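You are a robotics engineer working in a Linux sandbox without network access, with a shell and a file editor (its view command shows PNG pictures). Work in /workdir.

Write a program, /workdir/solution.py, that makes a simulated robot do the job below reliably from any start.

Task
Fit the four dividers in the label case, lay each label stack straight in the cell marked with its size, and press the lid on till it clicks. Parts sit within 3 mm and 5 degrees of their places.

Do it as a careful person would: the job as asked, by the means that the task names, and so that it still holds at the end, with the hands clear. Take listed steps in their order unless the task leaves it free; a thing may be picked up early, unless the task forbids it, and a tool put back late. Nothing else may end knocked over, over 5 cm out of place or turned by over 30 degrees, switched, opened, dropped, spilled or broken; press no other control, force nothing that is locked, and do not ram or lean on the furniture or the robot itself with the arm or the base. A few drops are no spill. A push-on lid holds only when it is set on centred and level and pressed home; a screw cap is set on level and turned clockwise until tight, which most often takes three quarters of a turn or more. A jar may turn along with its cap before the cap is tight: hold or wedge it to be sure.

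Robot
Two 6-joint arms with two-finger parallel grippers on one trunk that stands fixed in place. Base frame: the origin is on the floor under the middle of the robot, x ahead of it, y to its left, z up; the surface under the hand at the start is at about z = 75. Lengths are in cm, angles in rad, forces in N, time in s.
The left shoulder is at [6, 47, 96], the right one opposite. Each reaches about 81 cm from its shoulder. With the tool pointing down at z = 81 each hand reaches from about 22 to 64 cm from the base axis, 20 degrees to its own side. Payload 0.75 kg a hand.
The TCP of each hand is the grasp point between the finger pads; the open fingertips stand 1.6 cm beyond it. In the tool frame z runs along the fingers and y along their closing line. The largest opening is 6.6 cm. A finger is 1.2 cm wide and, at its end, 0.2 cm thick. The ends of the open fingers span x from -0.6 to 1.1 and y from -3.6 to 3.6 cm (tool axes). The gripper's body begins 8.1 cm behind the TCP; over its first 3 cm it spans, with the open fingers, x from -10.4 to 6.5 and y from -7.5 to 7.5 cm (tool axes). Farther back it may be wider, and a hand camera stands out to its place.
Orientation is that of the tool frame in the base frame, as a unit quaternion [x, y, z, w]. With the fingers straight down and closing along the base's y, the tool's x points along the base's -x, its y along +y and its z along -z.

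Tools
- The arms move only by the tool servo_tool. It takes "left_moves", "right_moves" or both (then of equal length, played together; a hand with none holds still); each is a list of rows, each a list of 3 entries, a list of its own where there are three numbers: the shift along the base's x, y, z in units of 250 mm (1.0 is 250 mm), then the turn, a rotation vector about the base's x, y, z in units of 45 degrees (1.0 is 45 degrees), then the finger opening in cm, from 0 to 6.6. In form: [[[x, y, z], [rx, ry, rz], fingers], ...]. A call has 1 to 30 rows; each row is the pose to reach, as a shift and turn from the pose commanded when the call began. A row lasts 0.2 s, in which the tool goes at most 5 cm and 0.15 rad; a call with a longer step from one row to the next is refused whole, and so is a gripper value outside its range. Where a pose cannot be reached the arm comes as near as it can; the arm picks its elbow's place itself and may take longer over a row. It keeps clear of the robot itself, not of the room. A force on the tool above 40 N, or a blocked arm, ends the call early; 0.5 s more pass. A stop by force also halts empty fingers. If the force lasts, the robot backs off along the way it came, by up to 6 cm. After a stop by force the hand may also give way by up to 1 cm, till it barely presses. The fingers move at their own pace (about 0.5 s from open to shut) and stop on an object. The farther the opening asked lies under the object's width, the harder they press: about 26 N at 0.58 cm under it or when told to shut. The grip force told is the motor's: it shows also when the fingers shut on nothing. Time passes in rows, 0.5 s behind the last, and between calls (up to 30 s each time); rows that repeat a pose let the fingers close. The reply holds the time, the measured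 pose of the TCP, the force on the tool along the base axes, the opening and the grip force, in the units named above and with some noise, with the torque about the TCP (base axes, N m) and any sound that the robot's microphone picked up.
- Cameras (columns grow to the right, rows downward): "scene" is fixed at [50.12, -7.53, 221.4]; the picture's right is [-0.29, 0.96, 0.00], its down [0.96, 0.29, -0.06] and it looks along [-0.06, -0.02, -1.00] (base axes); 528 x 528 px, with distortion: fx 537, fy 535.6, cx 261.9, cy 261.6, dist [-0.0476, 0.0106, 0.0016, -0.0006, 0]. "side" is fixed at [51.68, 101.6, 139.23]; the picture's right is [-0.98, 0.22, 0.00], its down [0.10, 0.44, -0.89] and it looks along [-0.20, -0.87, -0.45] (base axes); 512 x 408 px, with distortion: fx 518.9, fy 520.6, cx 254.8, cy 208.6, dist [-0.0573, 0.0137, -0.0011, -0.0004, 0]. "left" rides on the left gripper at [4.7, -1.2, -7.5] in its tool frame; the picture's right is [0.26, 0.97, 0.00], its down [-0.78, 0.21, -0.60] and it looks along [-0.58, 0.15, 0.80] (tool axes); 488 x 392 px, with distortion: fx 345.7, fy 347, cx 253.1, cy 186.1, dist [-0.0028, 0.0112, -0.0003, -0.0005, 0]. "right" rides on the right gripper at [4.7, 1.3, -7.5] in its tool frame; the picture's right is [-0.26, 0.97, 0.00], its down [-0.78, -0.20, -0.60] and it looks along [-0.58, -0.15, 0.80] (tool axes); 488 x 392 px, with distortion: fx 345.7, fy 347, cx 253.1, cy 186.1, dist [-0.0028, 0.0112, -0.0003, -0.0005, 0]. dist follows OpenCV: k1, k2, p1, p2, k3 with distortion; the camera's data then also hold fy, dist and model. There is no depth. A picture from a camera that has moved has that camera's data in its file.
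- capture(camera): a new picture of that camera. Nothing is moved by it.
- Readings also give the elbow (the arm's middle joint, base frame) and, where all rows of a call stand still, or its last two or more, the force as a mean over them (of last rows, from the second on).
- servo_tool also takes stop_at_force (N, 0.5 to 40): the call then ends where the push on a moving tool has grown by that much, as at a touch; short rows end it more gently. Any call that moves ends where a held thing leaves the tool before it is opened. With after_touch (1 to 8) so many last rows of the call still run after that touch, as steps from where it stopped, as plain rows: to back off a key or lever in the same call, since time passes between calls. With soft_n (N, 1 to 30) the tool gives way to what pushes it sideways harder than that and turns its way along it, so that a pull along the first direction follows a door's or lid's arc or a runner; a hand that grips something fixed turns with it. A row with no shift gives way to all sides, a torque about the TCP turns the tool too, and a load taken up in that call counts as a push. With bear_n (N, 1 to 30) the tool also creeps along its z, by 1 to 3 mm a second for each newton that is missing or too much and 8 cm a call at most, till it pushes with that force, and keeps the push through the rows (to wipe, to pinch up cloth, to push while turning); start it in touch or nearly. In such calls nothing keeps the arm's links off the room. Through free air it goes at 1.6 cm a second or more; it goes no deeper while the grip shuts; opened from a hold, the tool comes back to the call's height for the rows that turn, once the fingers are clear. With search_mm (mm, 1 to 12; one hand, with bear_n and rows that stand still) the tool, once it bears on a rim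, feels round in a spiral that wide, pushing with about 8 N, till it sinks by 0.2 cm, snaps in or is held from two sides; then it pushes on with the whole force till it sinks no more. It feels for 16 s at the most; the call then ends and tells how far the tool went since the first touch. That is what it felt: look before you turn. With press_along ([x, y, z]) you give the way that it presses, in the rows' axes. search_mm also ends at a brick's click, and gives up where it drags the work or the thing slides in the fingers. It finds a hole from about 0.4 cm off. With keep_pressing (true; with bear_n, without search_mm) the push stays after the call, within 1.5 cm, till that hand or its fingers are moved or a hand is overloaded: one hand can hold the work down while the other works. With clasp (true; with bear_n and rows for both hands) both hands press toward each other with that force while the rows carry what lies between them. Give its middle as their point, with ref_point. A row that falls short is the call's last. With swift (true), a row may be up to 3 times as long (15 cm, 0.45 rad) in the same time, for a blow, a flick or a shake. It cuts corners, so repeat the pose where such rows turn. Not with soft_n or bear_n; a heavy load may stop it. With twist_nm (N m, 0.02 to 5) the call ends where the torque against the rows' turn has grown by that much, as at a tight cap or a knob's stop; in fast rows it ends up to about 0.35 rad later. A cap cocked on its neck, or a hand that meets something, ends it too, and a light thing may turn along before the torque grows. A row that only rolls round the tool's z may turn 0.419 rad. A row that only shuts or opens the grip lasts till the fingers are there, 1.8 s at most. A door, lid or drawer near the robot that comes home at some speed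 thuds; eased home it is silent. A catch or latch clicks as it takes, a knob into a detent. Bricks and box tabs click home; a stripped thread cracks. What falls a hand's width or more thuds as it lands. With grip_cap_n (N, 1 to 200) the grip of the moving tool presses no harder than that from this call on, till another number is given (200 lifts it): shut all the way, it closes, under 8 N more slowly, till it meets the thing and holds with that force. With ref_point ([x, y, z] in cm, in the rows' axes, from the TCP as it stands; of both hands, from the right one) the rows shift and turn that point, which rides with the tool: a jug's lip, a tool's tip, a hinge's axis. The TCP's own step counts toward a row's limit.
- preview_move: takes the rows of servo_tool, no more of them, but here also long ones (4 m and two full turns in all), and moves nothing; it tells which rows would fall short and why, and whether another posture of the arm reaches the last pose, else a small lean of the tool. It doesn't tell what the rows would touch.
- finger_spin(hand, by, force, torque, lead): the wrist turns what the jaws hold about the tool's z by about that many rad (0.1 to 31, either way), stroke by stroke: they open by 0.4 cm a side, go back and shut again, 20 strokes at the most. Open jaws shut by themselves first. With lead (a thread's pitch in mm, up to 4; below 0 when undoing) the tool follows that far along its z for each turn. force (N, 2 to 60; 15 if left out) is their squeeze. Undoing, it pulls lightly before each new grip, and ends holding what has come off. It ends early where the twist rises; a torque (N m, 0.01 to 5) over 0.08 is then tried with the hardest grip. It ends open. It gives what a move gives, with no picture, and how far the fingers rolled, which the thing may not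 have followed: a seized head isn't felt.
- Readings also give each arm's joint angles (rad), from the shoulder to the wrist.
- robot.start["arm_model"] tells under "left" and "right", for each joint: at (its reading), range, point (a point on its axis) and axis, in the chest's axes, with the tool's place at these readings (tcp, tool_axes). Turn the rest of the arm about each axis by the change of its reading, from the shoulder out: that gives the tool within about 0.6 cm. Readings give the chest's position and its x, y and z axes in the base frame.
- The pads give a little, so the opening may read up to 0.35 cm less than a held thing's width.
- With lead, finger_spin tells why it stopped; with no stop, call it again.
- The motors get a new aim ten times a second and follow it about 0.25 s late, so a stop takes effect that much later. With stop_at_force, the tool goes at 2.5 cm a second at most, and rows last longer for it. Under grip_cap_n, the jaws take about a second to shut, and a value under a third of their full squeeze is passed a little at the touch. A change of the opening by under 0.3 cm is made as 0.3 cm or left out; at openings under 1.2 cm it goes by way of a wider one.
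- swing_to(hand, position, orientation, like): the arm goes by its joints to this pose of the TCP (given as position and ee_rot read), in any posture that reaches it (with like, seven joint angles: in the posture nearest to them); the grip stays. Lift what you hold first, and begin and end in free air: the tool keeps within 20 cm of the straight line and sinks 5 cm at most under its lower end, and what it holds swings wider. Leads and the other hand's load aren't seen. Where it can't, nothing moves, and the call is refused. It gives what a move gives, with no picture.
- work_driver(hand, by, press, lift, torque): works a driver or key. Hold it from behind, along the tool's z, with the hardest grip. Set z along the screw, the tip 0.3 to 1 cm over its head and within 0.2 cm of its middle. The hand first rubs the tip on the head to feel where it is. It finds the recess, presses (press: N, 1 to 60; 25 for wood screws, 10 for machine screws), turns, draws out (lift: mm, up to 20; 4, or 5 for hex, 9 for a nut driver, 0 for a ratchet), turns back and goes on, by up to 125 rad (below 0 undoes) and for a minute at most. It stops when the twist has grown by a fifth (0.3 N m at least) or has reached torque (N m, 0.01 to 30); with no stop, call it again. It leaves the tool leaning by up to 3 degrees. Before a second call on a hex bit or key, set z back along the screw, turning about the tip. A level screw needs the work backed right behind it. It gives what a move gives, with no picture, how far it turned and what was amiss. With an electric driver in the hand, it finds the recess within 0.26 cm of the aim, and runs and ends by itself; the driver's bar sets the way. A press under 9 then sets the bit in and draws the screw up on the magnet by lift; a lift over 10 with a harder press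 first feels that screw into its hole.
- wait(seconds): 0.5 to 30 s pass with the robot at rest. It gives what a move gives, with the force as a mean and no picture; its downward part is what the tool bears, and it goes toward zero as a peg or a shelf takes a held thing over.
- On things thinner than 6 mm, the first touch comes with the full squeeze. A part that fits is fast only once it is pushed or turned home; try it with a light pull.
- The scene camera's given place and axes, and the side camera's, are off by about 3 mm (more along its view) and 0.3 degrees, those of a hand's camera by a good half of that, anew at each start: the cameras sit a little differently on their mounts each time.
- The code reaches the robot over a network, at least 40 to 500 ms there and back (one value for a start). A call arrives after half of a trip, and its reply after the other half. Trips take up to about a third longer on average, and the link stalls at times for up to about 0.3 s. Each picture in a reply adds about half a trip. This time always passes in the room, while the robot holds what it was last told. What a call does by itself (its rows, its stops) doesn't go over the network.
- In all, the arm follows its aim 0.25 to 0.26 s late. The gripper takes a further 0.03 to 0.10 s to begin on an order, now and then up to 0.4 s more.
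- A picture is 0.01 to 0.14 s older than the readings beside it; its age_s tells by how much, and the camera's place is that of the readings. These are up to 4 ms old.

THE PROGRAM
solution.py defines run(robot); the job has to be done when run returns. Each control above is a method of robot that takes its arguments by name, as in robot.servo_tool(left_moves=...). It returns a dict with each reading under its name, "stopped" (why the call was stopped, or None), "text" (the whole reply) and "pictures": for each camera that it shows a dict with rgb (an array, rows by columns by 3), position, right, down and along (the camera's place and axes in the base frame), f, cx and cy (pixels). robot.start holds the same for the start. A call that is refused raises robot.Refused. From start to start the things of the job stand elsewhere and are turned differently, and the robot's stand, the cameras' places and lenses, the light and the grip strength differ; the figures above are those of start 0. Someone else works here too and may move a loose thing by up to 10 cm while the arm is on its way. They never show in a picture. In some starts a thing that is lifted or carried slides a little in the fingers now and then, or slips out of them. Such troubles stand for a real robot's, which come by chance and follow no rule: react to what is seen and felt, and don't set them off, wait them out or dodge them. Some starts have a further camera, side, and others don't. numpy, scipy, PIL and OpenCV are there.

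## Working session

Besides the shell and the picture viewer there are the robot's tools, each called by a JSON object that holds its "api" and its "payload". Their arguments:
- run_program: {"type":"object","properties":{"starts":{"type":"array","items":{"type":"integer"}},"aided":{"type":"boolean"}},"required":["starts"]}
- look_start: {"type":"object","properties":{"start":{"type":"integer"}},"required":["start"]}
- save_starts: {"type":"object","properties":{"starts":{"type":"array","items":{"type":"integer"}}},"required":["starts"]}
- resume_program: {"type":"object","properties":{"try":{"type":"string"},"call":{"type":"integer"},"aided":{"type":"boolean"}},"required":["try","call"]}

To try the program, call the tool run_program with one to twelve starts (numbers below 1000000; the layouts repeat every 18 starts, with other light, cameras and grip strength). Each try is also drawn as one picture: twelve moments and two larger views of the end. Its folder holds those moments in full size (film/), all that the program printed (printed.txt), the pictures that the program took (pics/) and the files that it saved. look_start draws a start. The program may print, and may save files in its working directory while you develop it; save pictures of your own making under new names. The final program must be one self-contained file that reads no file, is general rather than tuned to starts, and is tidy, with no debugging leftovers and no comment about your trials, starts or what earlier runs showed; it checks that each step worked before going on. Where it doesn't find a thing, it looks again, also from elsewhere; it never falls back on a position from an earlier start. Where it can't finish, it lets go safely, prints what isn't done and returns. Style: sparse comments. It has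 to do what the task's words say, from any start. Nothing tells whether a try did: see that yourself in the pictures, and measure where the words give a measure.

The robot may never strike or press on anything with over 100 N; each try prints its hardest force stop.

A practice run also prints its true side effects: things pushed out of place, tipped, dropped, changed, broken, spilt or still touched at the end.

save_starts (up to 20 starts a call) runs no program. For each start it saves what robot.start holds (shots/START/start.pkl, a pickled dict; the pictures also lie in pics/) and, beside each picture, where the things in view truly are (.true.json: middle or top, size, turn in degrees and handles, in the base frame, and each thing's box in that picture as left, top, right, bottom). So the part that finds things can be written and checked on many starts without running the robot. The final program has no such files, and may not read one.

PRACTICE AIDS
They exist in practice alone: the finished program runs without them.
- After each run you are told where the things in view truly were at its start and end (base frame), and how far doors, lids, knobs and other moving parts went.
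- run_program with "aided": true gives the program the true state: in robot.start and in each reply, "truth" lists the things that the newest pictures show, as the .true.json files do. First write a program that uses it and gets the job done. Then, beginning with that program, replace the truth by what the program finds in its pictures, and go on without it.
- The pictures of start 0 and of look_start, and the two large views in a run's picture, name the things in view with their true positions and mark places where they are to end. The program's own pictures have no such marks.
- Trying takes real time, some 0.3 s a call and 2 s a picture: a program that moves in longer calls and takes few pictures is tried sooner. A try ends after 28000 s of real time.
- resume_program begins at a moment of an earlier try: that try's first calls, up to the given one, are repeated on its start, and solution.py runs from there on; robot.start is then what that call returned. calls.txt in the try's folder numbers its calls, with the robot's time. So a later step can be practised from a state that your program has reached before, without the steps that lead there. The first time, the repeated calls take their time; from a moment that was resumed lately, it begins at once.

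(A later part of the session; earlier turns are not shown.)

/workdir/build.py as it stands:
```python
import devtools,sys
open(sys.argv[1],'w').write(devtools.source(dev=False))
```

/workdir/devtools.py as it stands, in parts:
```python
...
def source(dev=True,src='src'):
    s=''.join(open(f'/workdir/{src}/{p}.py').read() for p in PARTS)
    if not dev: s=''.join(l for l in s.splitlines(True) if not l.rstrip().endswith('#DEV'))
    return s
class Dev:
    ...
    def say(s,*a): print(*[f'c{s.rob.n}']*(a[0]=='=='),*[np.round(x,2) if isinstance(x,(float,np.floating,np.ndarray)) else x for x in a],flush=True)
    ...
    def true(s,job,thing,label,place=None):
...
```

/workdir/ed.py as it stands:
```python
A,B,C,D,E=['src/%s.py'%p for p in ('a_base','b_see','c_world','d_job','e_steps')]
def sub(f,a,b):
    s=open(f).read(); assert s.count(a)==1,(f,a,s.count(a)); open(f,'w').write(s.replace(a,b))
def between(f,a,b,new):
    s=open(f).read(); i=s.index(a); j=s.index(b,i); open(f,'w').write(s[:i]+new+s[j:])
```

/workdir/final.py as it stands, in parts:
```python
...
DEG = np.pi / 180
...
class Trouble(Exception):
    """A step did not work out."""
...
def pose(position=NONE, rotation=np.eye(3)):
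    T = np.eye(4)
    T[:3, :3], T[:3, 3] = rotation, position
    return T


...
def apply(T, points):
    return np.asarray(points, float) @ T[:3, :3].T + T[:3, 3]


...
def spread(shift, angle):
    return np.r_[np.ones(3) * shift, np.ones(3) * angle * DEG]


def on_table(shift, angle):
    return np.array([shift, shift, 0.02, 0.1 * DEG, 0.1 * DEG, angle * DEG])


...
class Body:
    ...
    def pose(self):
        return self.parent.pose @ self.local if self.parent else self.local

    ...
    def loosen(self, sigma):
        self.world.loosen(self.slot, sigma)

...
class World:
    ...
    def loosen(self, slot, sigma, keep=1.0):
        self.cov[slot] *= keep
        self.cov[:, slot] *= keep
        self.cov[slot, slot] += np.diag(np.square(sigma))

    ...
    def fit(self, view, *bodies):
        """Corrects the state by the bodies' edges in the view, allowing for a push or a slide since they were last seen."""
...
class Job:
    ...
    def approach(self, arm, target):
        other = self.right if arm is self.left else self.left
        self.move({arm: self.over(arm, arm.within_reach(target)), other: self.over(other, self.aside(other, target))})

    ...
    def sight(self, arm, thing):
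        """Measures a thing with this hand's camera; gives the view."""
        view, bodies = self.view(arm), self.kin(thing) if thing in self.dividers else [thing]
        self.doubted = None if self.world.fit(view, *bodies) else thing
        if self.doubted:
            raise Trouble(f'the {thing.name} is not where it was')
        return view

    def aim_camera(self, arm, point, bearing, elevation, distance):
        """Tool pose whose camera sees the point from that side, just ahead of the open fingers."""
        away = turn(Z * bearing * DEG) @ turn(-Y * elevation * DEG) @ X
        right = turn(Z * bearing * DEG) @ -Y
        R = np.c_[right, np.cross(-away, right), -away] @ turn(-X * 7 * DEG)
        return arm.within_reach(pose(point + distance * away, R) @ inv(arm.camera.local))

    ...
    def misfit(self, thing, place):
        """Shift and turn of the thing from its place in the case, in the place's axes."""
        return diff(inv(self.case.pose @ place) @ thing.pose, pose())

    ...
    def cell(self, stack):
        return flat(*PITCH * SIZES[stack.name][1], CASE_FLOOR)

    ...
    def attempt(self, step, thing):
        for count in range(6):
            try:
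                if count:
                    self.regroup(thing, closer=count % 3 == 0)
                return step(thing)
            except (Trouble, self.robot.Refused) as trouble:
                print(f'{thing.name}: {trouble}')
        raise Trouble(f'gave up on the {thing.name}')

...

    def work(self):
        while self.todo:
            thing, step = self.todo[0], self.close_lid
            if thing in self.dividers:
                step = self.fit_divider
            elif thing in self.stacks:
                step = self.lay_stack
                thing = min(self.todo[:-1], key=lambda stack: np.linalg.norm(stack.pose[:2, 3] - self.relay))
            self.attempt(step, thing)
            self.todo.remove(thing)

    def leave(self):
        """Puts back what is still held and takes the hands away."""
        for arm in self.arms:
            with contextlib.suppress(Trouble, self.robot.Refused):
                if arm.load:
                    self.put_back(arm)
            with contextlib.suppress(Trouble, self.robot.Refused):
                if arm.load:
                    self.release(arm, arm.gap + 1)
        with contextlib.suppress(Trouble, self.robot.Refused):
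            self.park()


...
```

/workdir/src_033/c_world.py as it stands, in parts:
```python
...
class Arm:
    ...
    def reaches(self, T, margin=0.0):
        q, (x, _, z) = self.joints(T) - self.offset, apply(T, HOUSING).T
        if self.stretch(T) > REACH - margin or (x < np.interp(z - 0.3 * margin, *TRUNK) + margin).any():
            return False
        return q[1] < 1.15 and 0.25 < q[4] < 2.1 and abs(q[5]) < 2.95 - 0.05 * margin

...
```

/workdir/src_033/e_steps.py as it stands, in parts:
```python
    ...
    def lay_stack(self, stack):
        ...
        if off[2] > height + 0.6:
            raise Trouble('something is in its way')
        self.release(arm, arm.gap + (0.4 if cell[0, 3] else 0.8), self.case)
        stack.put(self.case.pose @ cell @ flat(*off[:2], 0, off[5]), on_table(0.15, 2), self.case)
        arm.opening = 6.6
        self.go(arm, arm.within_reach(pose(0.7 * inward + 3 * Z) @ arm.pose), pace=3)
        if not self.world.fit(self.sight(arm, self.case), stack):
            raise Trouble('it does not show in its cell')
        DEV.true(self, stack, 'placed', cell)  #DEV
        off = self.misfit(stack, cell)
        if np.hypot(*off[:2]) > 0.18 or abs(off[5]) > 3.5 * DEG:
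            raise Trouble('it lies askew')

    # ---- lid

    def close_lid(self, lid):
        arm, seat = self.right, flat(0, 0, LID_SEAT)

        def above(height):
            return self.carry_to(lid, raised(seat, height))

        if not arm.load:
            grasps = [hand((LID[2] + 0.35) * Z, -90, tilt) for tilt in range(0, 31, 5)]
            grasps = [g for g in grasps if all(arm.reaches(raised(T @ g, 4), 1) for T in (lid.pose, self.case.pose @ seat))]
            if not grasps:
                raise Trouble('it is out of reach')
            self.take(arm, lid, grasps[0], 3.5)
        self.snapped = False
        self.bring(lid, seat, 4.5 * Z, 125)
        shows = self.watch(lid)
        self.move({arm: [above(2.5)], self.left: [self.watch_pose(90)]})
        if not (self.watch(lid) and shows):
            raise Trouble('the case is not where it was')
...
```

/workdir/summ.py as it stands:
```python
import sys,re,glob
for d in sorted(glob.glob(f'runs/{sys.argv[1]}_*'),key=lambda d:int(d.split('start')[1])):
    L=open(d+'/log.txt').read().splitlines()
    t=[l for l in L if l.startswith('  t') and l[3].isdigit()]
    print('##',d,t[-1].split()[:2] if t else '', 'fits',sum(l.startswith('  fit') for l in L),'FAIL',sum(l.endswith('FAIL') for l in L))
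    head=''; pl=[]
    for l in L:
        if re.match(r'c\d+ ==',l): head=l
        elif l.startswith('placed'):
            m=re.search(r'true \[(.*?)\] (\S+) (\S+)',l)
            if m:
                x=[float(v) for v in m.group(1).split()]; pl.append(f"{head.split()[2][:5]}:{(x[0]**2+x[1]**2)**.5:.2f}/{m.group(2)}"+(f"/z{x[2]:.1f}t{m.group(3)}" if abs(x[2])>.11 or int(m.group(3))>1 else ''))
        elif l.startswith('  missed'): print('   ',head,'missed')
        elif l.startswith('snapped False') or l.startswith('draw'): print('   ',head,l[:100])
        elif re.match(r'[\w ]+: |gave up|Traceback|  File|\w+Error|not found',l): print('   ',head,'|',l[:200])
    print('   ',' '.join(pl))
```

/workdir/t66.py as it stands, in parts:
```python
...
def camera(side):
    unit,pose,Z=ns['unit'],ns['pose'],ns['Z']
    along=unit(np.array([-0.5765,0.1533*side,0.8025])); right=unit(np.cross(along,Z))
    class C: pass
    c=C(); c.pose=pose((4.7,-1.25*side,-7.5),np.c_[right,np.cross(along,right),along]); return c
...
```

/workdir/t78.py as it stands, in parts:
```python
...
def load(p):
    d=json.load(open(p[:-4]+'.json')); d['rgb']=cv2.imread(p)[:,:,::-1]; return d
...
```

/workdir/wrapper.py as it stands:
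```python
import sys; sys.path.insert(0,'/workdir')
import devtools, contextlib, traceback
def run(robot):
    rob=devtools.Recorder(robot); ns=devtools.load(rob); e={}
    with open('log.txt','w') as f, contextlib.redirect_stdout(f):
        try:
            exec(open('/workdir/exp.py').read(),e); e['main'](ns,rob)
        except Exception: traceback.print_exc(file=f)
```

```bash
cd /workdir && export OMP_NUM_THREADS=1; for r in 030 031 032 034; do python summ.py $r; done | cut -c1-230
```

```text
## runs/030_start3013 ['t681', 'c468'] fits 160 FAIL 4
    XL:0.08/0 S:0.06/0 5XL:0.12/-1 6XL:0.15/1 XXXL:0.01/0 L:0.15/0 M:0.10/1 4XL:0.19/1 XXL:0.14/0 lid:0.00/0
## runs/030_start3014 ['t571', 'c429'] fits 137 FAIL 3
    XL:0.14/0 S:0.14/0 5XL:0.00/0 6XL:0.00/0 XXXL:0.00/0 L:0.10/0 M:0.10/0 4XL:0.14/0 XXL:0.14/0 lid:0.00/0
## runs/030_start3018 ['t613', 'c454'] fits 142 FAIL 2
    XL:0.01/0 S:0.09/-1 5XL:0.01/-1 6XL:0.14/1 XXXL:0.10/0 L:0.21/-1 M:0.09/0 4XL:0.21/0 XXL:0.14/0 lid:0.00/0
## runs/030_start3019 ['t613', 'c436'] fits 154 FAIL 4
    XL:0.06/1 S:0.10/1 5XL:0.12/1 6XL:0.10/0 XXXL:0.08/0 L:0.05/0 M:0.18/0 4XL:0.04/0 XXL:0.10/0 lid:0.00/0
## runs/030_start3020 ['t816', 'c538'] fits 176 FAIL 3
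    c15 == long divider 0 draw -2.5
    c15 == long divider 0 missed
    c70 == long divider 0 | long divider: it does not meet the wall
    XL:0.10/-1 S:0.14/-1 5XL:0.10/-1 6XL:0.01/1 XXXL:0.11/0 L:0.09/-1 M:0.01/0 4XL:0.11/0 XXL:0.10/0 lid:0.00/0
## runs/030_start3021 ['t550', 'c403'] fits 144 FAIL 10
    c203 == S 0 | S: the S is not where it was
    XL:0.09/1 S:0.09/0 5XL:0.17/0 6XL:0.03/0 XXXL:0.02/0 L:0.05/0 M:0.10/0 4XL:0.05/0 XXL:0.10/0 lid:0.00/0
## runs/030_start3022 ['t561', 'c388'] fits 115 FAIL 6
    c15 == long divider 0 draw -3.0
    c216 == S 0 | S: it lies askew
    c359 == XXXL 0 | XXXL: it is out of reach
    c359 == XXXL 1 | XXXL: it is out of reach
    c362 == XXXL 2 | XXXL: it is out of reach
    c365 == XXXL 3 | XXXL: it is out of reach
    c380 == XXXL 4 | XXXL: it is out of reach
    c383 == XXXL 5 | XXXL: it is out of reach
    c383 == XXXL 5 | gave up on the XXXL; not done: L, M, XXXL, XXL, 4XL, lid
    XL:0.07/0 S:0.21/-1 S:0.13/0 5XL:0.05/0 6XL:0.03/1
## runs/030_start3023 ['t713', 'c440'] fits 139 FAIL 3
    c60 == long divider 0 missed
    XL:0.05/0 S:0.17/0 5XL:0.09/0 6XL:0.07/0 XXXL:0.05/0 L:0.10/0 M:0.09/0 4XL:0.11/0 XXL:0.10/0 lid:0.00/0
## runs/030_start3024 ['t744', 'c498'] fits 157 FAIL 9
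    c143 == short divider 0 missed
    c423 == XXL 0 | XXL: the XXL is not where it was
    XL:0.09/0 S:0.11/0 5XL:0.10/0 6XL:0.09/0 XXXL:0.09/0 L:0.01/0 M:0.10/0 4XL:0.19/-1 XXL:0.00/0 lid:0.00/0
## runs/030_start3025 ['t678', 'c459'] fits 173 FAIL 7
    c211 == S 0 | S: the S is not where it was
    c341 == M 0 | M: it lies askew
    XL:0.09/0 S:0.01/0 5XL:0.01/0 6XL:0.01/0 XXXL:0.09/-1 L:0.09/-1 M:0.20/1 M:0.11/0 4XL:0.01/-1 XXL:0.00/0 lid:0.00/0
## runs/030_start3026 ['t625', 'c434'] fits 152 FAIL 6
    c284 == L 0 | L: the L is not where it was
    XL:0.09/-1 S:0.02/0 5XL:0.10/0 6XL:0.21/-1 XXXL:0.10/0 L:0.04/-1 M:0.10/0 4XL:0.09/0 XXL:0.10/0 lid:0.00/0
## runs/030_start3027 ['t714', 'c463'] fits 188 FAIL 6
    XL:0.16/0 S:0.16/0 5XL:0.10/0 6XL:0.10/1 XXXL:0.05/0 L:0.03/0 M:0.17/0 4XL:0.03/0 XXL:0.00/0 lid:0.00/0
## runs/031_start3029 ['t520', 'c338'] fits 135 FAIL 43
    c15 == long divider 0 draw -5.5
    c69 == long divider 0 missed
    c114 == short divider 0 missed
    c114 == short divider 0 missed
    c286 == XXXL 0 | XXXL: the XXXL is not where it was
    c302 == XXXL 1 | XXXL: the XXXL is not where it was
    c307 == XXXL 2 | XXXL: the XXXL is not where it was
    c312 == XXXL 3 | XXXL: the XXXL is not where it was
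    c326 == XXXL 4 | XXXL: the XXXL is not where it was
    c331 == XXXL 5 | XXXL: the XXXL is not where it was
    c331 == XXXL 5 | gave up on the XXXL; not done: L, M, XXXL, XXL, 4XL, lid
    XL:0.01/0 S:0.09/0 5XL:0.13/0 6XL:0.01/0
## runs/031_start3031 ['t640', 'c473'] fits 149 FAIL 1
    c276 == XXXL 0 | XXXL: it left the fingers
    XL:0.15/-1 S:0.14/-1 5XL:0.18/0 6XL:0.09/0 XXXL:0.18/0 L:0.13/0 M:0.17/1 4XL:0.09/0 XXL:0.10/0 lid:0.00/-1
## runs/031_start3035 ['t1000', 'c534'] fits 175 FAIL 1
    c209 == S 0 | S: it lies askew
    XL:0.17/0 S:0.30/-1 S:0.20/0 5XL:0.20/0 6XL:0.12/0 XXXL:0.05/0 L:0.18/-1 M:0.04/0 4XL:0.14/1 XXL:0.10/0 lid:0.00/0
## runs/031_start3038 ['t717', 'c523'] fits 167 FAIL 4
    c15 == long divider 0 draw -3.0
    c15 == long divider 0 missed
    XL:0.15/1 S:0.09/0 5XL:0.13/0 6XL:0.09/0 XXXL:0.10/0 L:0.22/-1 M:0.10/-1 4XL:0.10/0 XXL:0.14/0 lid:0.00/-1
## runs/031_start3040 ['t842', 'c548'] fits 182 FAIL 4
    c15 == long divider 0 draw -3.0
    c15 == long divider 0 missed
    c75 == long divider 0 missed
    XL:0.03/-1 S:0.07/-1 5XL:0.14/0 6XL:0.16/0 XXXL:0.09/-1 L:0.17/-1 M:0.06/0 4XL:0.17/0 XXL:0.10/0 lid:0.00/0
## runs/031_start3058 ['t293', 'c78'] fits 107 FAIL 85
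    c4 == case 0 | case: it is not in sight
    c12 == case 1 | case: it is not in sight
    c24 == case 2 | case: it is not in sight
    c36 == case 3 | case: it is not in sight
    c51 == case 4 | case: it is not in sight
    c63 == case 5 | case: it is not in sight
    c63 == case 5 | gave up on the case; not done: long divider, long divider, short divider, short divider, L, M, S, XXXL, XXL, XL, 6XL, 5XL, 4XL, lid
    
## runs/032_start3029 ['t736', 'c560'] fits 172 FAIL 6
    c15 == long divider 0 draw -5.5
    c76 == long divider 0 | long divider: it sticks above its place
    c112 == long divider 1 missed
    c112 == long divider 1 missed
    c112 == long divider 1 missed
    c112 == long divider 1 missed
    c112 == long divider 1 missed
    c112 == long divider 1 | long divider: it does not meet the wall
    c147 == long divider 2 missed
    c147 == long divider 2 missed
    c147 == long divider 2 missed
    c147 == long divider 2 missed
    c147 == long divider 2 missed
    c198 == short divider 0 draw -0.5
    XL:0.08/0 S:0.13/1 5XL:0.04/0 6XL:0.03/0 XXXL:0.05/0 L:0.03/0 M:0.04/0 4XL:0.12/1 XXL:0.00/1 lid:0.00/0
## runs/032_start3041 ['t594', 'c444'] fits 144 FAIL 3
    c306 == M 0 | M: it lies askew
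    XL:0.03/0 S:0.11/-1 5XL:0.05/0 6XL:0.07/1 XXXL:0.18/0 L:0.05/0 M:0.18/0 M:0.09/0 4XL:0.05/0 XXL:0.00/0 lid:0.00/0
## runs/032_start3042 ['t625', 'c474'] fits 154 FAIL 0
    XL:0.00/-1 S:0.10/0 5XL:0.00/-1 6XL:0.11/0 XXXL:0.01/0 L:0.10/0 M:0.10/-1 4XL:0.00/0 XXL:0.10/0 lid:0.00/0
## runs/032_start3043 ['t608', 'c442'] fits 136 FAIL 0
    c15 == long divider 0 missed
    c105 == short divider 0 missed
    XL:0.10/0 S:0.10/0 5XL:0.00/1 6XL:0.00/0 XXXL:0.00/0 L:0.14/0 M:0.14/0 4XL:0.00/1 XXL:0.10/0 lid:0.00/0
## runs/032_start3044 ['t527', 'c417'] fits 129 FAIL 2
    XL:0.02/0 S:0.03/0 5XL:0.03/0 6XL:0.11/0 XXXL:0.13/0 L:0.09/0 M:0.07/0 4XL:0.09/0 XXL:0.10/0 lid:0.00/0
## runs/032_start3045 ['t731', 'c464'] fits 156 FAIL 6
    c213 == S 0 | S: the S is not where it was
    XL:0.06/0 S:0.10/0 5XL:0.04/0 6XL:0.03/0 XXXL:0.06/0 L:0.09/0 M:0.10/0 4XL:0.17/0 XXL:0.10/-1 lid:0.00/0
## runs/032_start3046 ['t768', 'c536'] fits 175 FAIL 20
    c15 == long divider 0 draw -1.0
    c338 == XXXL 0 | XXXL: the XXXL is not where it was
    XL:0.25/1 S:0.07/1 5XL:0.14/1 6XL:0.03/1 XXXL:0.06/1 L:0.17/0 M:0.15/0 4XL:0.20/1 XXL:0.00/-1 lid:0.00/0
## runs/032_start3047 ['t662', 'c508'] fits 161 FAIL 11
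    c15 == long divider 0 draw -5.5
    c73 == long divider 0 missed
    c73 == long divider 0 missed
    c302 == XXXL 0 | XXXL: the XXXL is not where it was
    XL:0.11/1 S:0.03/0 5XL:0.10/0 6XL:0.09/0 XXXL:0.11/0 L:0.14/0 M:0.04/0 4XL:0.07/0 XXL:0.10/0 lid:0.00/0
## runs/032_start3048 ['t625', 'c434'] fits 141 FAIL 1
    XL:0.20/0 S:0.09/0 5XL:0.18/0 6XL:0.16/0 XXXL:0.03/0 L:0.07/-1 M:0.06/0 4XL:0.08/-1 XXL:0.10/0 lid:0.00/0
## runs/032_start3058 ['t978', 'c576'] fits 177 FAIL 12
    c16 == long divider 0 draw -3.0
    c237 == S 0 | S: the S is not where it was
    c252 == S 1 | S: it lies askew
    XL:0.07/0 S:0.13/-1 S:0.12/-1 5XL:0.04/-1 6XL:0.13/0 XXXL:0.17/0 L:0.08/-1 M:0.19/-1 4XL:0.08/0 XXL:0.10/0 lid:0.00/0
## runs/034_start4009 ['t672', 'c464'] fits 164 FAIL 5
    c199 == S 0 | S: it lies askew
    XL:0.07/-1 S:0.20/1 S:0.07/0 5XL:0.11/1 6XL:0.12/0 XXXL:0.07/0 L:0.05/0 M:0.12/0 4XL:0.11/0 XXL:0.00/0 lid:0.00/0
## runs/034_start4010 ['t863', 'c523'] fits 174 FAIL 3
    c15 == long divider 0 draw -2.5
    c113 == short divider 0 missed
    XL:0.10/0 S:0.00/0 5XL:0.10/0 6XL:0.10/0 XXXL:0.00/0 L:0.10/0 M:0.14/0 4XL:0.10/0 XXL:0.00/0 lid:0.00/0
```

```bash
cd /workdir && python - <<'E'
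from ed import *
sub(E,"""        DEV.true(self, stack, 'placed', cell)  #DEV
        off = self.misfit(stack, cell)
        if np.hypot(*off[:2]) > 0.18 or abs(off[5]) > 3.5 * DEG:
            raise Trouble('it lies askew')
""","""        DEV.true(self, stack, 'placed', cell)  #DEV
        if self.askew(stack, 0.18):
            raise Trouble('it lies askew')

    def askew(self, stack, limit):
        off = self.misfit(stack, self.cell(stack))
        return np.hypot(*off[:2]) > limit or abs(off[5]) > 3.5 * DEG

    def inspect(self, case):
        \"\"\"Measures all stacks again, since laying one may jolt the others; gives those that lie askew.\"\"\"
        arm, suspects = self.left, self.stacks
        arm.opening = 6.6
        for elevation in (80, 65):
            if suspects:
                self.approach(arm, self.aim_camera(arm, apply(case.pose, 2 * Z), 90, elevation, 28))
                view = self.sight(arm, case)
                for stack in suspects:
                    DEV.say('  before', stack.name, self.misfit(stack, self.cell(stack)) / spread(1, 1))  #DEV
                    stack.loosen(on_table(0.1, 1))
                    self.world.fit(view, stack)
                    DEV.true(self, stack, 'inspected', self.cell(stack))  #DEV
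                suspects = [stack for stack in suspects if self.askew(stack, 0.22)]
        return suspects
""")
between(E,"    def work(self):","    def leave(self):",'''    def fill(self):
        """Puts in all but the lid: first the dividers, then the stacks, beginning with the nearest."""
        while self.todo[:-1]:
            thing, step = self.todo[0], self.fit_divider
            if thing in self.stacks:
                step = self.lay_stack
                thing = min(self.todo[:-1], key=lambda stack: np.linalg.norm(stack.pose[:2, 3] - self.relay))
            self.attempt(step, thing)
            self.todo.remove(thing)

    def work(self):
        for _ in range(4):
            self.fill()
            self.todo[:0] = self.attempt(self.inspect, self.case)
            if self.todo == [self.lid]:
                return self.attempt(self.close_lid, self.lid)
        raise Trouble('the stacks do not stay straight')

''')
sub(E,"for count in range(6):","for count in range(8):")
E
cat exp.py; sed -n 80,120p devtools.py; diff wrapper.py solution.py && echo wrapper-in-place; python build.py final.py && python -m pyflakes final.py; python -c "import final"
```

```text
def main(ns,robot):
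    ns['run'](robot); robot.capture(camera='scene')
        return call
def load(rob=None,out='fits',draw=True,src='src'):
    import types,sys
    m=types.ModuleType('sol'); sys.modules['sol']=m; ns=m.__dict__
    D=Dev(out,draw); ns['DEV']=D; D.ns=ns; D.rob=rob
    exec(compile(source(src=src),'sol','exec'),ns); return ns
wrapper-in-place
python3.13: No module named pyflakes
```

```bash
cd /workdir && cat > t79.py <<'E'
import pickle,numpy as np,devtools,glob
np.set_printoptions(precision=1,suppress=True,linewidth=200)
ns={}; exec(devtools.source(dev=False),ns); globals().update(ns)
class R: start=pickle.load(open(sorted(glob.glob('shots/*/start.pkl'))[0],'rb'))
job=Job(R)
for x in (36,40,44,47):
  for y in (-18,-12,-6,0,5):
    out=[]
    for arm in job.arms:
      for el in (80,65):
        p=np.array([x,y,77.]); T=job.aim_camera(arm,p,90*arm.side,el,28); c=apply(inv(T@arm.camera.local),p)
        out.append(f"{arm.name[0]}{el} {int(arm.reaches(T))} z{T[2,3]:.0f} px{np.round(c[:2]/c[2]*346+(250,190))}")
    print(x,y,*out,sep=' | ')
E
python t79.py; grep -h "^case" runs/03[012]_*/log.txt | awk '{print $3,$4,$5}' | tr -d '[]' | sort -n | awk 'NF>=2' | tr '\n' ';'
```

```text
36 | -18 | l80 1 z96 px[333. 338.] | l65 1 z95 px[302. 242.] | r80 1 z96 px[250. 148.] | r65 1 z95 px[250. 148.]
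36 | -12 | l80 1 z96 px[319. 290.] | l65 1 z95 px[282. 200.] | r80 1 z96 px[250. 148.] | r65 1 z95 px[250. 148.]
36 | -6 | l80 1 z96 px[299. 241.] | l65 1 z95 px[255. 155.] | r80 1 z96 px[250. 148.] | r65 1 z95 px[250. 148.]
36 | 0 | l80 1 z96 px[275. 189.] | l65 1 z95 px[250. 148.] | r80 1 z96 px[225. 189.] | r65 1 z95 px[250. 148.]
36 | 5 | l80 1 z96 px[250. 148.] | l65 1 z95 px[250. 148.] | r80 1 z96 px[204. 232.] | r65 1 z95 px[250. 148.]
40 | -18 | l80 1 z96 px[349. 347.] | l65 1 z95 px[316. 252.] | r80 1 z96 px[250. 148.] | r65 1 z95 px[250. 148.]
40 | -12 | l80 1 z96 px[334. 302.] | l65 1 z95 px[297. 214.] | r80 1 z96 px[250. 148.] | r65 1 z95 px[250. 148.]
40 | -6 | l80 1 z96 px[315. 255.] | l65 1 z95 px[271. 174.] | r80 1 z96 px[240. 161.] | r65 1 z95 px[250. 148.]
40 | 0 | l80 1 z96 px[291. 208.] | l65 1 z95 px[250. 148.] | r80 1 z96 px[209. 208.] | r65 1 z95 px[250. 148.]
40 | 5 | l80 1 z96 px[266. 169.] | l65 1 z95 px[250. 148.] | r80 1 z96 px[189. 247.] | r65 1 z95 px[235. 167.]
44 | -18 | l80 1 z96 px[366. 357.] | l65 1 z95 px[332. 263.] | r80 1 z96 px[250. 148.] | r65 1 z95 px[250. 148.]
44 | -12 | l80 1 z96 px[351. 314.] | l65 1 z95 px[313. 228.] | r80 1 z96 px[250. 148.] | r65 1 z95 px[250. 148.]
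44 | -6 | l80 1 z96 px[332. 270.] | l65 1 z95 px[289. 191.] | r80 1 z96 px[220. 183.] | r65 1 z95 px[250. 148.]
44 | 0 | l80 1 z96 px[309. 226.] | l65 1 z95 px[257. 155.] | r80 1 z96 px[191. 226.] | r65 1 z95 px[243. 155.]
44 | 5 | l80 1 z96 px[285. 190.] | l65 1 z95 px[250. 148.] | r80 1 z96 px[171. 263.] | r65 1 z95 px[216. 185.]
47 | -18 | l80 1 z96 px[380. 364.] | l65 1 z95 px[344. 271.] | r80 1 z96 px[250. 148.] | r65 1 z95 px[250. 148.]
47 | -12 | l80 1 z96 px[365. 323.] | l65 1 z95 px[327. 238.] | r80 1 z96 px[236. 161.] | r65 1 z95 px[250. 148.]
47 | -6 | l80 1 z96 px[347. 281.] | l65 1 z95 px[304. 204.] | r80 1 z96 px[204. 198.] | r65 1 z95 px[250. 148.]
47 | 0 | l80 1 z96 px[324. 239.] | l65 1 z95 px[275. 170.] | r80 1 z96 px[176. 239.] | r65 1 z95 px[225. 170.]
47 | 5 | l80 1 z96 px[301. 205.] | l65 1 z95 px[250. 148.] | r80 1 z96 px[157. 274.] | r65 1 z95 px[201. 198.]
is not in;is not in;is not in;is not in;is not in;is not in;32. -1. 0.0;34. -0.75 -3.0; 35.5 -11.5;35.5 -3. ;35.75 -2.25 -27.0; 36.25 -11.25;37.25 -6. ; 38. -11.75; 40.75 -11.;40.75 -1.75 0.0;41.25 -5.25 0.0;41.25 -5.25 0.0;41.25 -5.5 ; 41.5 -16.25;41.5 -5.25 -3.0;42. -6. 0.0; 42.5 -15.25; 43. -21.75; 43.5 -15.25;44.25 -5. ;44.25 -5. ;44.25 -5. ;44.25 -5. ; 44.5 -11.;44.5 -5.5 0.0; 45. -21.5;45. -5.25 -3.0; 45.25 -21.25;46.25 -4.5 ;46.25 -5.25 -3.0; 46.75 -11.5; 46.75 -11.75; 48.5 -11.5; 48.5 -11.5; 48.75 -11.75; 48.75 -11.75; 48.75 -11.75; 48.75 -11.75; 48.75 -11.75; 48.75 -16.; 49. -11.75; 49.25 -11.5; 49.5 -11.75; 49.5 -15.5; 49.75 -12.25; 49.75 -12.75; 49.75 -14.5; 50.25 -11.25;50.75 -6.25 0.0;51. -5.75 0.0;51. -5.75 0.0; 51.75 -11.25;51.75 -9.5 ;52.25 -9.5 ; 52.75 -10.75; 53. -11.25; 53. -11.5; 53.25 -11.25; 53.25 -11.25; 53.25 -11.25; 53.5 -10.5; 53.5 -11.; 53.5 -11.;
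```

```bash
cd /workdir && python - <<'E'
from ed import *
sub(E,"arm, suspects = self.left, self.stacks","arm, suspects = self.right, self.stacks")
sub(E,"for elevation in (80, 65):\n            if suspects:","for elevation in (76, 62):\n            if suspects:")
sub(E,"apply(case.pose, 2 * Z), 90, elevation, 28)","apply(case.pose, 2 * Z), -90, elevation, 28)")
E
python build.py final.py && python -c "import final"
```

```text
(no output)
```

{"api": "run_program", "payload": {"starts": [4009,3035,3046,3048,3018,3038], "aided": true}}

```text
start 4009: the program ran to its end; ended at 718 s after 480 calls; force stops 0; side effects: none; picture: runs/035_start4009/film.png
truly, at the start (base frame, cm): label case middle [37.9, -6.8, 76.5], turned -96.0 degrees; long divider middle [37.6, -23.1, 76.4], turned 2.0 degrees; short divider middle [37.7, -26.6, 76.4], turned 2.0 degrees; long divider middle [37.8, -30.1, 76.4], turned 2.0 degrees; short divider middle [37.9, -33.5, 76.4], turned 2.0 degrees; label stack middle [37.2, 11.7, 76.5], turned -85.0 degrees; label stack middle [30.9, 28.0, 76.5], turned -92.0 degrees; label stack middle [43.2, 20.2, 76.5], turned -91.0 degrees; label stack middle [31.1, 11.8, 76.5], turned -96.0 degrees; label stack middle [43.1, 28.3, 76.5], turned -82.0 degrees; label stack middle [43.3, 11.9, 76.5], turned -93.0 degrees; label stack middle [37.0, 28.1, 76.5], turned -83.0 degrees; label stack middle [31.0, 19.7, 76.5], turned -84.0 degrees; label stack middle [37.1, 20.0, 76.5], turned -89.0 degrees; case lid middle [38.4, -47.1, 77.0], turned -88.0 degrees; label stack tray middle [37.1, 20.0, 75.6], turned -89.0 degrees
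truly, at the end (base frame, cm): label case middle [40.1, -6.9, 76.5], turned -98.0 degrees; long divider middle [42.6, -7.2, 76.4], turned -98.0 degrees; short divider middle [40.5, -3.8, 76.4], turned -8.0 degrees; long divider middle [37.5, -6.5, 76.4], turned -98.0 degrees; short divider middle [39.6, -9.9, 76.4], turned -8.0 degrees; label stack middle [45.8, -1.4, 76.5], turned -97.0 degrees; label stack middle [45.0, -7.5, 76.5], turned -98.0 degrees; label stack middle [44.2, -13.6, 76.5], turned -99.0 degrees; label stack middle [40.9, -0.8, 76.5], turned -98.0 degrees; label stack middle [40.2, -6.8, 76.5], turned -98.0 degrees; label stack middle [39.3, -12.9, 76.5], turned -98.0 degrees; label stack middle [35.9, -0.2, 76.5], turned -98.0 degrees; label stack middle [34.9, -6.2, 76.5], turned -98.0 degrees; label stack middle [34.2, -12.1, 76.5], turned -98.0 degrees; case lid middle [40.1, -6.9, 79.0], turned -98.0 degrees; label stack tray middle [37.1, 20.0, 75.6], turned -89.0 degrees

start 3035: the program ran to its end; ended at 1087 s after 575 calls; force stops 0; side effects: none; picture: runs/035_start3035/film.png
truly, at the start (base frame, cm): label case middle [50.0, -11.8, 76.5], turned -96.0 degrees; long divider middle [49.4, -28.3, 76.4], turned 1.0 degrees; short divider middle [49.5, -31.8, 76.4], turned 1.0 degrees; long divider middle [49.6, -35.3, 76.4], turned 1.0 degrees; short divider middle [49.6, -38.8, 76.4], turned 1.0 degrees; label stack middle [49.5, 5.7, 76.5], turned -89.0 degrees; label stack middle [44.4, 22.4, 76.5], turned -97.0 degrees; label stack middle [56.1, 13.7, 76.5], turned -95.0 degrees; label stack middle [43.4, 6.2, 76.5], turned -100.0 degrees; label stack middle [56.6, 21.8, 76.5], turned -87.0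 degrees; label stack middle [55.5, 5.4, 76.5], turned -97.0 degrees; label stack middle [50.5, 22.0, 76.5], turned -87.0 degrees; label stack middle [43.9, 14.1, 76.5], turned -89.0 degrees; label stack middle [50.0, 13.9, 76.5], turned -94.0 degrees; case lid middle [49.9, -52.4, 77.0], turned -89.0 degrees; label stack tray middle [50.0, 13.9, 75.6], turned -94.0 degrees
truly, at the end (base frame, cm): label case middle [49.5, -11.3, 76.5], turned -99.0 degrees; long divider middle [52.0, -11.7, 76.4], turned -98.0 degrees; short divider middle [49.9, -8.3, 76.4], turned -9.0 degrees; long divider middle [47.0, -10.9, 76.4], turned -98.0 degrees; short divider middle [49.0, -14.4, 76.4], turned -9.0 degrees; label stack middle [55.3, -6.0, 76.5], turned -99.0 degrees; label stack middle [54.6, -12.0, 76.5], turned -98.0 degrees; label stack middle [53.4, -18.2, 76.5], turned -99.0 degrees; label stack middle [50.4, -5.3, 76.5], turned -99.0 degrees; label stack middle [49.4, -11.4, 76.5], turned -99.0 degrees; label stack middle [48.5, -17.4, 76.5], turned -99.0 degrees; label stack middle [45.3, -4.6, 76.5], turned -98.0 degrees; label stack middle [44.4, -10.5, 76.5], turned -98.0 degrees; label stack middle [43.6, -16.6, 76.5], turned -98.0 degrees; case lid middle [49.5, -11.3, 79.0], turned -98.0 degrees

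start 3046: the program ran to its end; ended at 804 s after 545 calls; force stops 0; side effects: none; picture: runs/035_start3046/film.png
truly, at the start (base frame, cm): label case middle [52.3, -11.9, 76.5], turned -94.0 degrees; long divider middle [50.7, -26.8, 76.4], turned -1.0 degrees; short divider middle [50.7, -30.3, 76.4], turned -1.0 degrees; long divider middle [50.6, -33.8, 76.4], turned -1.0 degrees; short divider middle [50.6, -37.3, 76.4], turned -1.0 degrees; label stack middle [48.9, 5.8, 76.5], turned -82.0 degrees; label stack middle [41.9, 21.7, 76.5], turned -90.0 degrees; label stack middle [54.6, 14.5, 76.5], turned -88.0 degrees; label stack middle [42.8, 5.6, 76.5], turned -93.0 degrees; label stack middle [54.1, 22.6, 76.5], turned -80.0 degrees; label stack middle [55.0, 6.2, 76.5], turned -90.0 degrees; label stack middle [48.0, 22.1, 76.5], turned -80.0 degrees; label stack middle [42.4, 13.5, 76.5], turned -82.0 degrees; label stack middle [48.5, 14.0, 76.5], turned -87.0 degrees; case lid middle [50.4, -50.9, 77.0], turned -91.0 degrees; label stack tray middle [48.5, 14.0, 75.6], turned -87.0 degrees
truly, at the end (base frame, cm): label case middle [47.5, -10.3, 76.5], turned -96.0 degrees; long divider middle [50.0, -10.6, 76.4], turned -96.0 degrees; short divider middle [47.8, -7.2, 76.4], turned -6.0 degrees; long divider middle [45.0, -10.1, 76.4], turned -96.0 degrees; short divider middle [47.2, -13.3, 76.4], turned -6.0 degrees; label stack middle [53.2, -4.8, 76.5], turned -96.0 degrees; label stack middle [52.6, -10.9, 76.5], turned -96.0 degrees; label stack middle [52.1, -16.8, 76.5], turned -96.0 degrees; label stack middle [48.1, -4.3, 76.5], turned -96.0 degrees; label stack middle [47.6, -10.2, 76.5], turned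 -96.0 degrees; label stack middle [47.0, -16.3, 76.5], turned -96.0 degrees; label stack middle [43.1, -3.7, 76.5], turned -96.0 degrees; label stack middle [42.5, -9.7, 76.5], turned -96.0 degrees; label stack middle [41.8, -16.0, 76.5], turned -96.0 degrees; case lid middle [47.5, -10.3, 79.0], turned -96.0 degrees

start 3048: the program ran to its end; ended at 643 s after 424 calls; force stops 0; side effects: none; picture: runs/035_start3048/film.png
truly, at the start (base frame, cm): label case middle [41.8, -1.1, 76.5], turned -91.0 degrees; long divider middle [46.5, -17.1, 76.4], turned -3.0 degrees; short divider middle [46.3, -20.6, 76.4], turned -3.0 degrees; long divider middle [46.1, -24.1, 76.4], turned -3.0 degrees; short divider middle [45.9, -27.6, 76.4], turned -3.0 degrees; label stack middle [42.9, 16.0, 76.5], turned -91.0 degrees; label stack middle [38.3, 32.8, 76.5], turned -98.0 degrees; label stack middle [49.7, 23.8, 76.5], turned -97.0 degrees; label stack middle [36.8, 16.7, 76.5], turned -101.0 degrees; label stack middle [50.5, 31.9, 76.5], turned -88.0 degrees; label stack middle [49.0, 15.5, 76.5], turned -99.0 degrees; label stack middle [44.4, 32.3, 76.5], turned -88.0 degrees; label stack middle [37.6, 24.6, 76.5], turned -90.0 degrees; label stack middle [43.6, 24.2, 76.5], turned -95.0 degrees; case lid middle [45.1, -41.2, 77.0], turned -93.0 degrees; label stack tray middle [43.6, 24.2, 75.6], turned -95.0 degrees
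truly, at the end (base frame, cm): label case middle [40.2, -0.9, 76.5], turned -94.0 degrees; long divider middle [42.8, -1.1, 76.4], turned -94.0 degrees; short divider middle [40.5, 2.2, 76.4], turned -4.0 degrees; long divider middle [37.7, -0.7, 76.4], turned -94.0 degrees; short divider middle [40.1, -3.9, 76.4], turned -4.0 degrees; label stack middle [45.7, 4.8, 76.5], turned -94.0 degrees; label stack middle [45.4, -1.3, 76.5], turned -94.0 degrees; label stack middle [44.9, -7.4, 76.5], turned -95.0 degrees; label stack middle [40.6, 5.2, 76.5], turned -94.0 degrees; label stack middle [40.2, -1.0, 76.5], turned -94.0 degrees; label stack middle [39.8, -6.9, 76.5], turned -94.0 degrees; label stack middle [35.5, 5.6, 76.5], turned -94.0 degrees; label stack middle [35.2, -0.6, 76.5], turned -94.0 degrees; label stack middle [34.7, -6.7, 76.5], turned -95.0 degrees; case lid middle [40.2, -0.9, 79.0], turned -94.0 degrees

start 3018: the program ran to its end; ended at 620 s after 454 calls; force stops 0; side effects: none; picture: runs/035_start3018/film.png
truly, at the start (base frame, cm): label case middle [41.6, -11.7, 76.5], turned -88.0 degrees; long divider middle [39.5, -27.2, 76.4], turned 1.0 degrees; short divider middle [39.6, -30.7, 76.4], turned 1.0 degrees; long divider middle [39.6, -34.2, 76.4], turned 1.0 degrees; short divider middle [39.6, -37.7, 76.4], turned 1.0 degrees; label stack middle [40.4, 4.9, 76.5], turned -85.0 degrees; label stack middle [34.1, 21.1, 76.5], turned -92.0 degrees; label stack middle [46.4, 13.4, 76.5], turned -91.0 degrees; label stack middle [34.3, 5.0, 76.5], turned -96.0 degrees; label stack middle [46.3, 21.5, 76.5], turned -82.0 degrees; label stack middle [46.5, 5.0, 76.5], turned -93.0 degrees; label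 stack middle [40.2, 21.2, 76.5], turned -83.0 degrees; label stack middle [34.2, 12.9, 76.5], turned -85.0 degrees; label stack middle [40.3, 13.2, 76.5], turned -89.0 degrees; case lid middle [39.8, -51.3, 77.0], turned -89.0 degrees; label stack tray middle [40.3, 13.1, 75.6], turned -89.0 degrees
truly, at the end (base frame, cm): label case middle [39.7, -11.9, 76.5], turned -90.0 degrees; long divider middle [42.3, -11.8, 76.4], turned -89.0 degrees; short divider middle [39.7, -8.8, 76.4], turned 1.0 degrees; long divider middle [37.2, -11.9, 76.4], turned -90.0 degrees; short divider middle [39.8, -14.9, 76.4], turned 0.0 degrees; label stack middle [44.7, -5.7, 76.5], turned -90.0 degrees; label stack middle [44.7, -11.8, 76.5], turned -90.0 degrees; label stack middle [44.8, -17.9, 76.5], turned -90.0 degrees; label stack middle [39.7, -5.7, 76.5], turned -90.0 degrees; label stack middle [39.8, -11.9, 76.5], turned -90.0 degrees; label stack middle [39.8, -18.0, 76.5], turned -90.0 degrees; label stack middle [34.5, -5.8, 76.5], turned -90.0 degrees; label stack middle [34.5, -11.9, 76.5], turned -89.0 degrees; label stack middle [34.6, -18.0, 76.5], turned -89.0 degrees; case lid middle [39.7, -11.9, 79.0], turned -90.0 degrees

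start 3038: the program ran to its end; ended at 715 s after 510 calls; force stops 0; side effects: none; picture: runs/035_start3038/film.png
truly, at the start (base frame, cm): label case middle [52.0, -10.1, 76.5], turned -88.0 degrees; long divider middle [47.4, -27.3, 76.4], turned 5.0 degrees; short divider middle [47.7, -30.8, 76.4], turned 5.0 degrees; long divider middle [48.0, -34.3, 76.4], turned 5.0 degrees; short divider middle [48.3, -37.8, 76.4], turned 5.0 degrees; label stack middle [47.9, 6.3, 76.5], turned -89.0 degrees; label stack middle [42.9, 23.0, 76.5], turned -97.0 degrees; label stack middle [54.6, 14.3, 76.5], turned -95.0 degrees; label stack middle [41.8, 6.9, 76.5], turned -100.0 degrees; label stack middle [55.1, 22.4, 76.5], turned -87.0 degrees; label stack middle [54.0, 6.0, 76.5], turned -97.0 degrees; label stack middle [49.0, 22.6, 76.5], turned -87.0 degrees; label stack middle [42.4, 14.8, 76.5], turned -89.0 degrees; label stack middle [48.5, 14.6, 76.5], turned -94.0 degrees; case lid middle [49.5, -51.3, 77.0], turned -85.0 degrees; label stack tray middle [48.5, 14.5, 75.6], turned -94.0 degrees
truly, at the end (base frame, cm): label case middle [47.0, -10.2, 76.5], turned -90.0 degrees; long divider middle [49.5, -10.2, 76.4], turned -90.0 degrees; short divider middle [47.0, -7.1, 76.4], turned 1.0 degrees; long divider middle [44.4, -10.2, 76.4], turned -90.0 degrees; short divider middle [47.0, -13.2, 76.4], turned 0.0 degrees; label stack middle [52.0, -4.0, 76.5], turned -89.0 degrees; label stack middle [51.9, -10.1, 76.5], turned -90.0 degrees; label stack middle [52.2, -16.3, 76.5], turned -90.0 degrees; label stack middle [46.8, -4.2, 76.5], turned -90.0 degrees; label stack middle [47.0, -10.2, 76.5], turned -90.0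 degrees; label stack middle [47.0, -16.2, 76.5], turned -90.0 degrees; label stack middle [41.9, -4.1, 76.5], turned -90.0 degrees; label stack middle [41.7, -10.2, 76.5], turned -89.0 degrees; label stack middle [41.9, -16.4, 76.5], turned -90.0 degrees; case lid middle [47.0, -10.2, 79.0], turned -90.0 degrees
```

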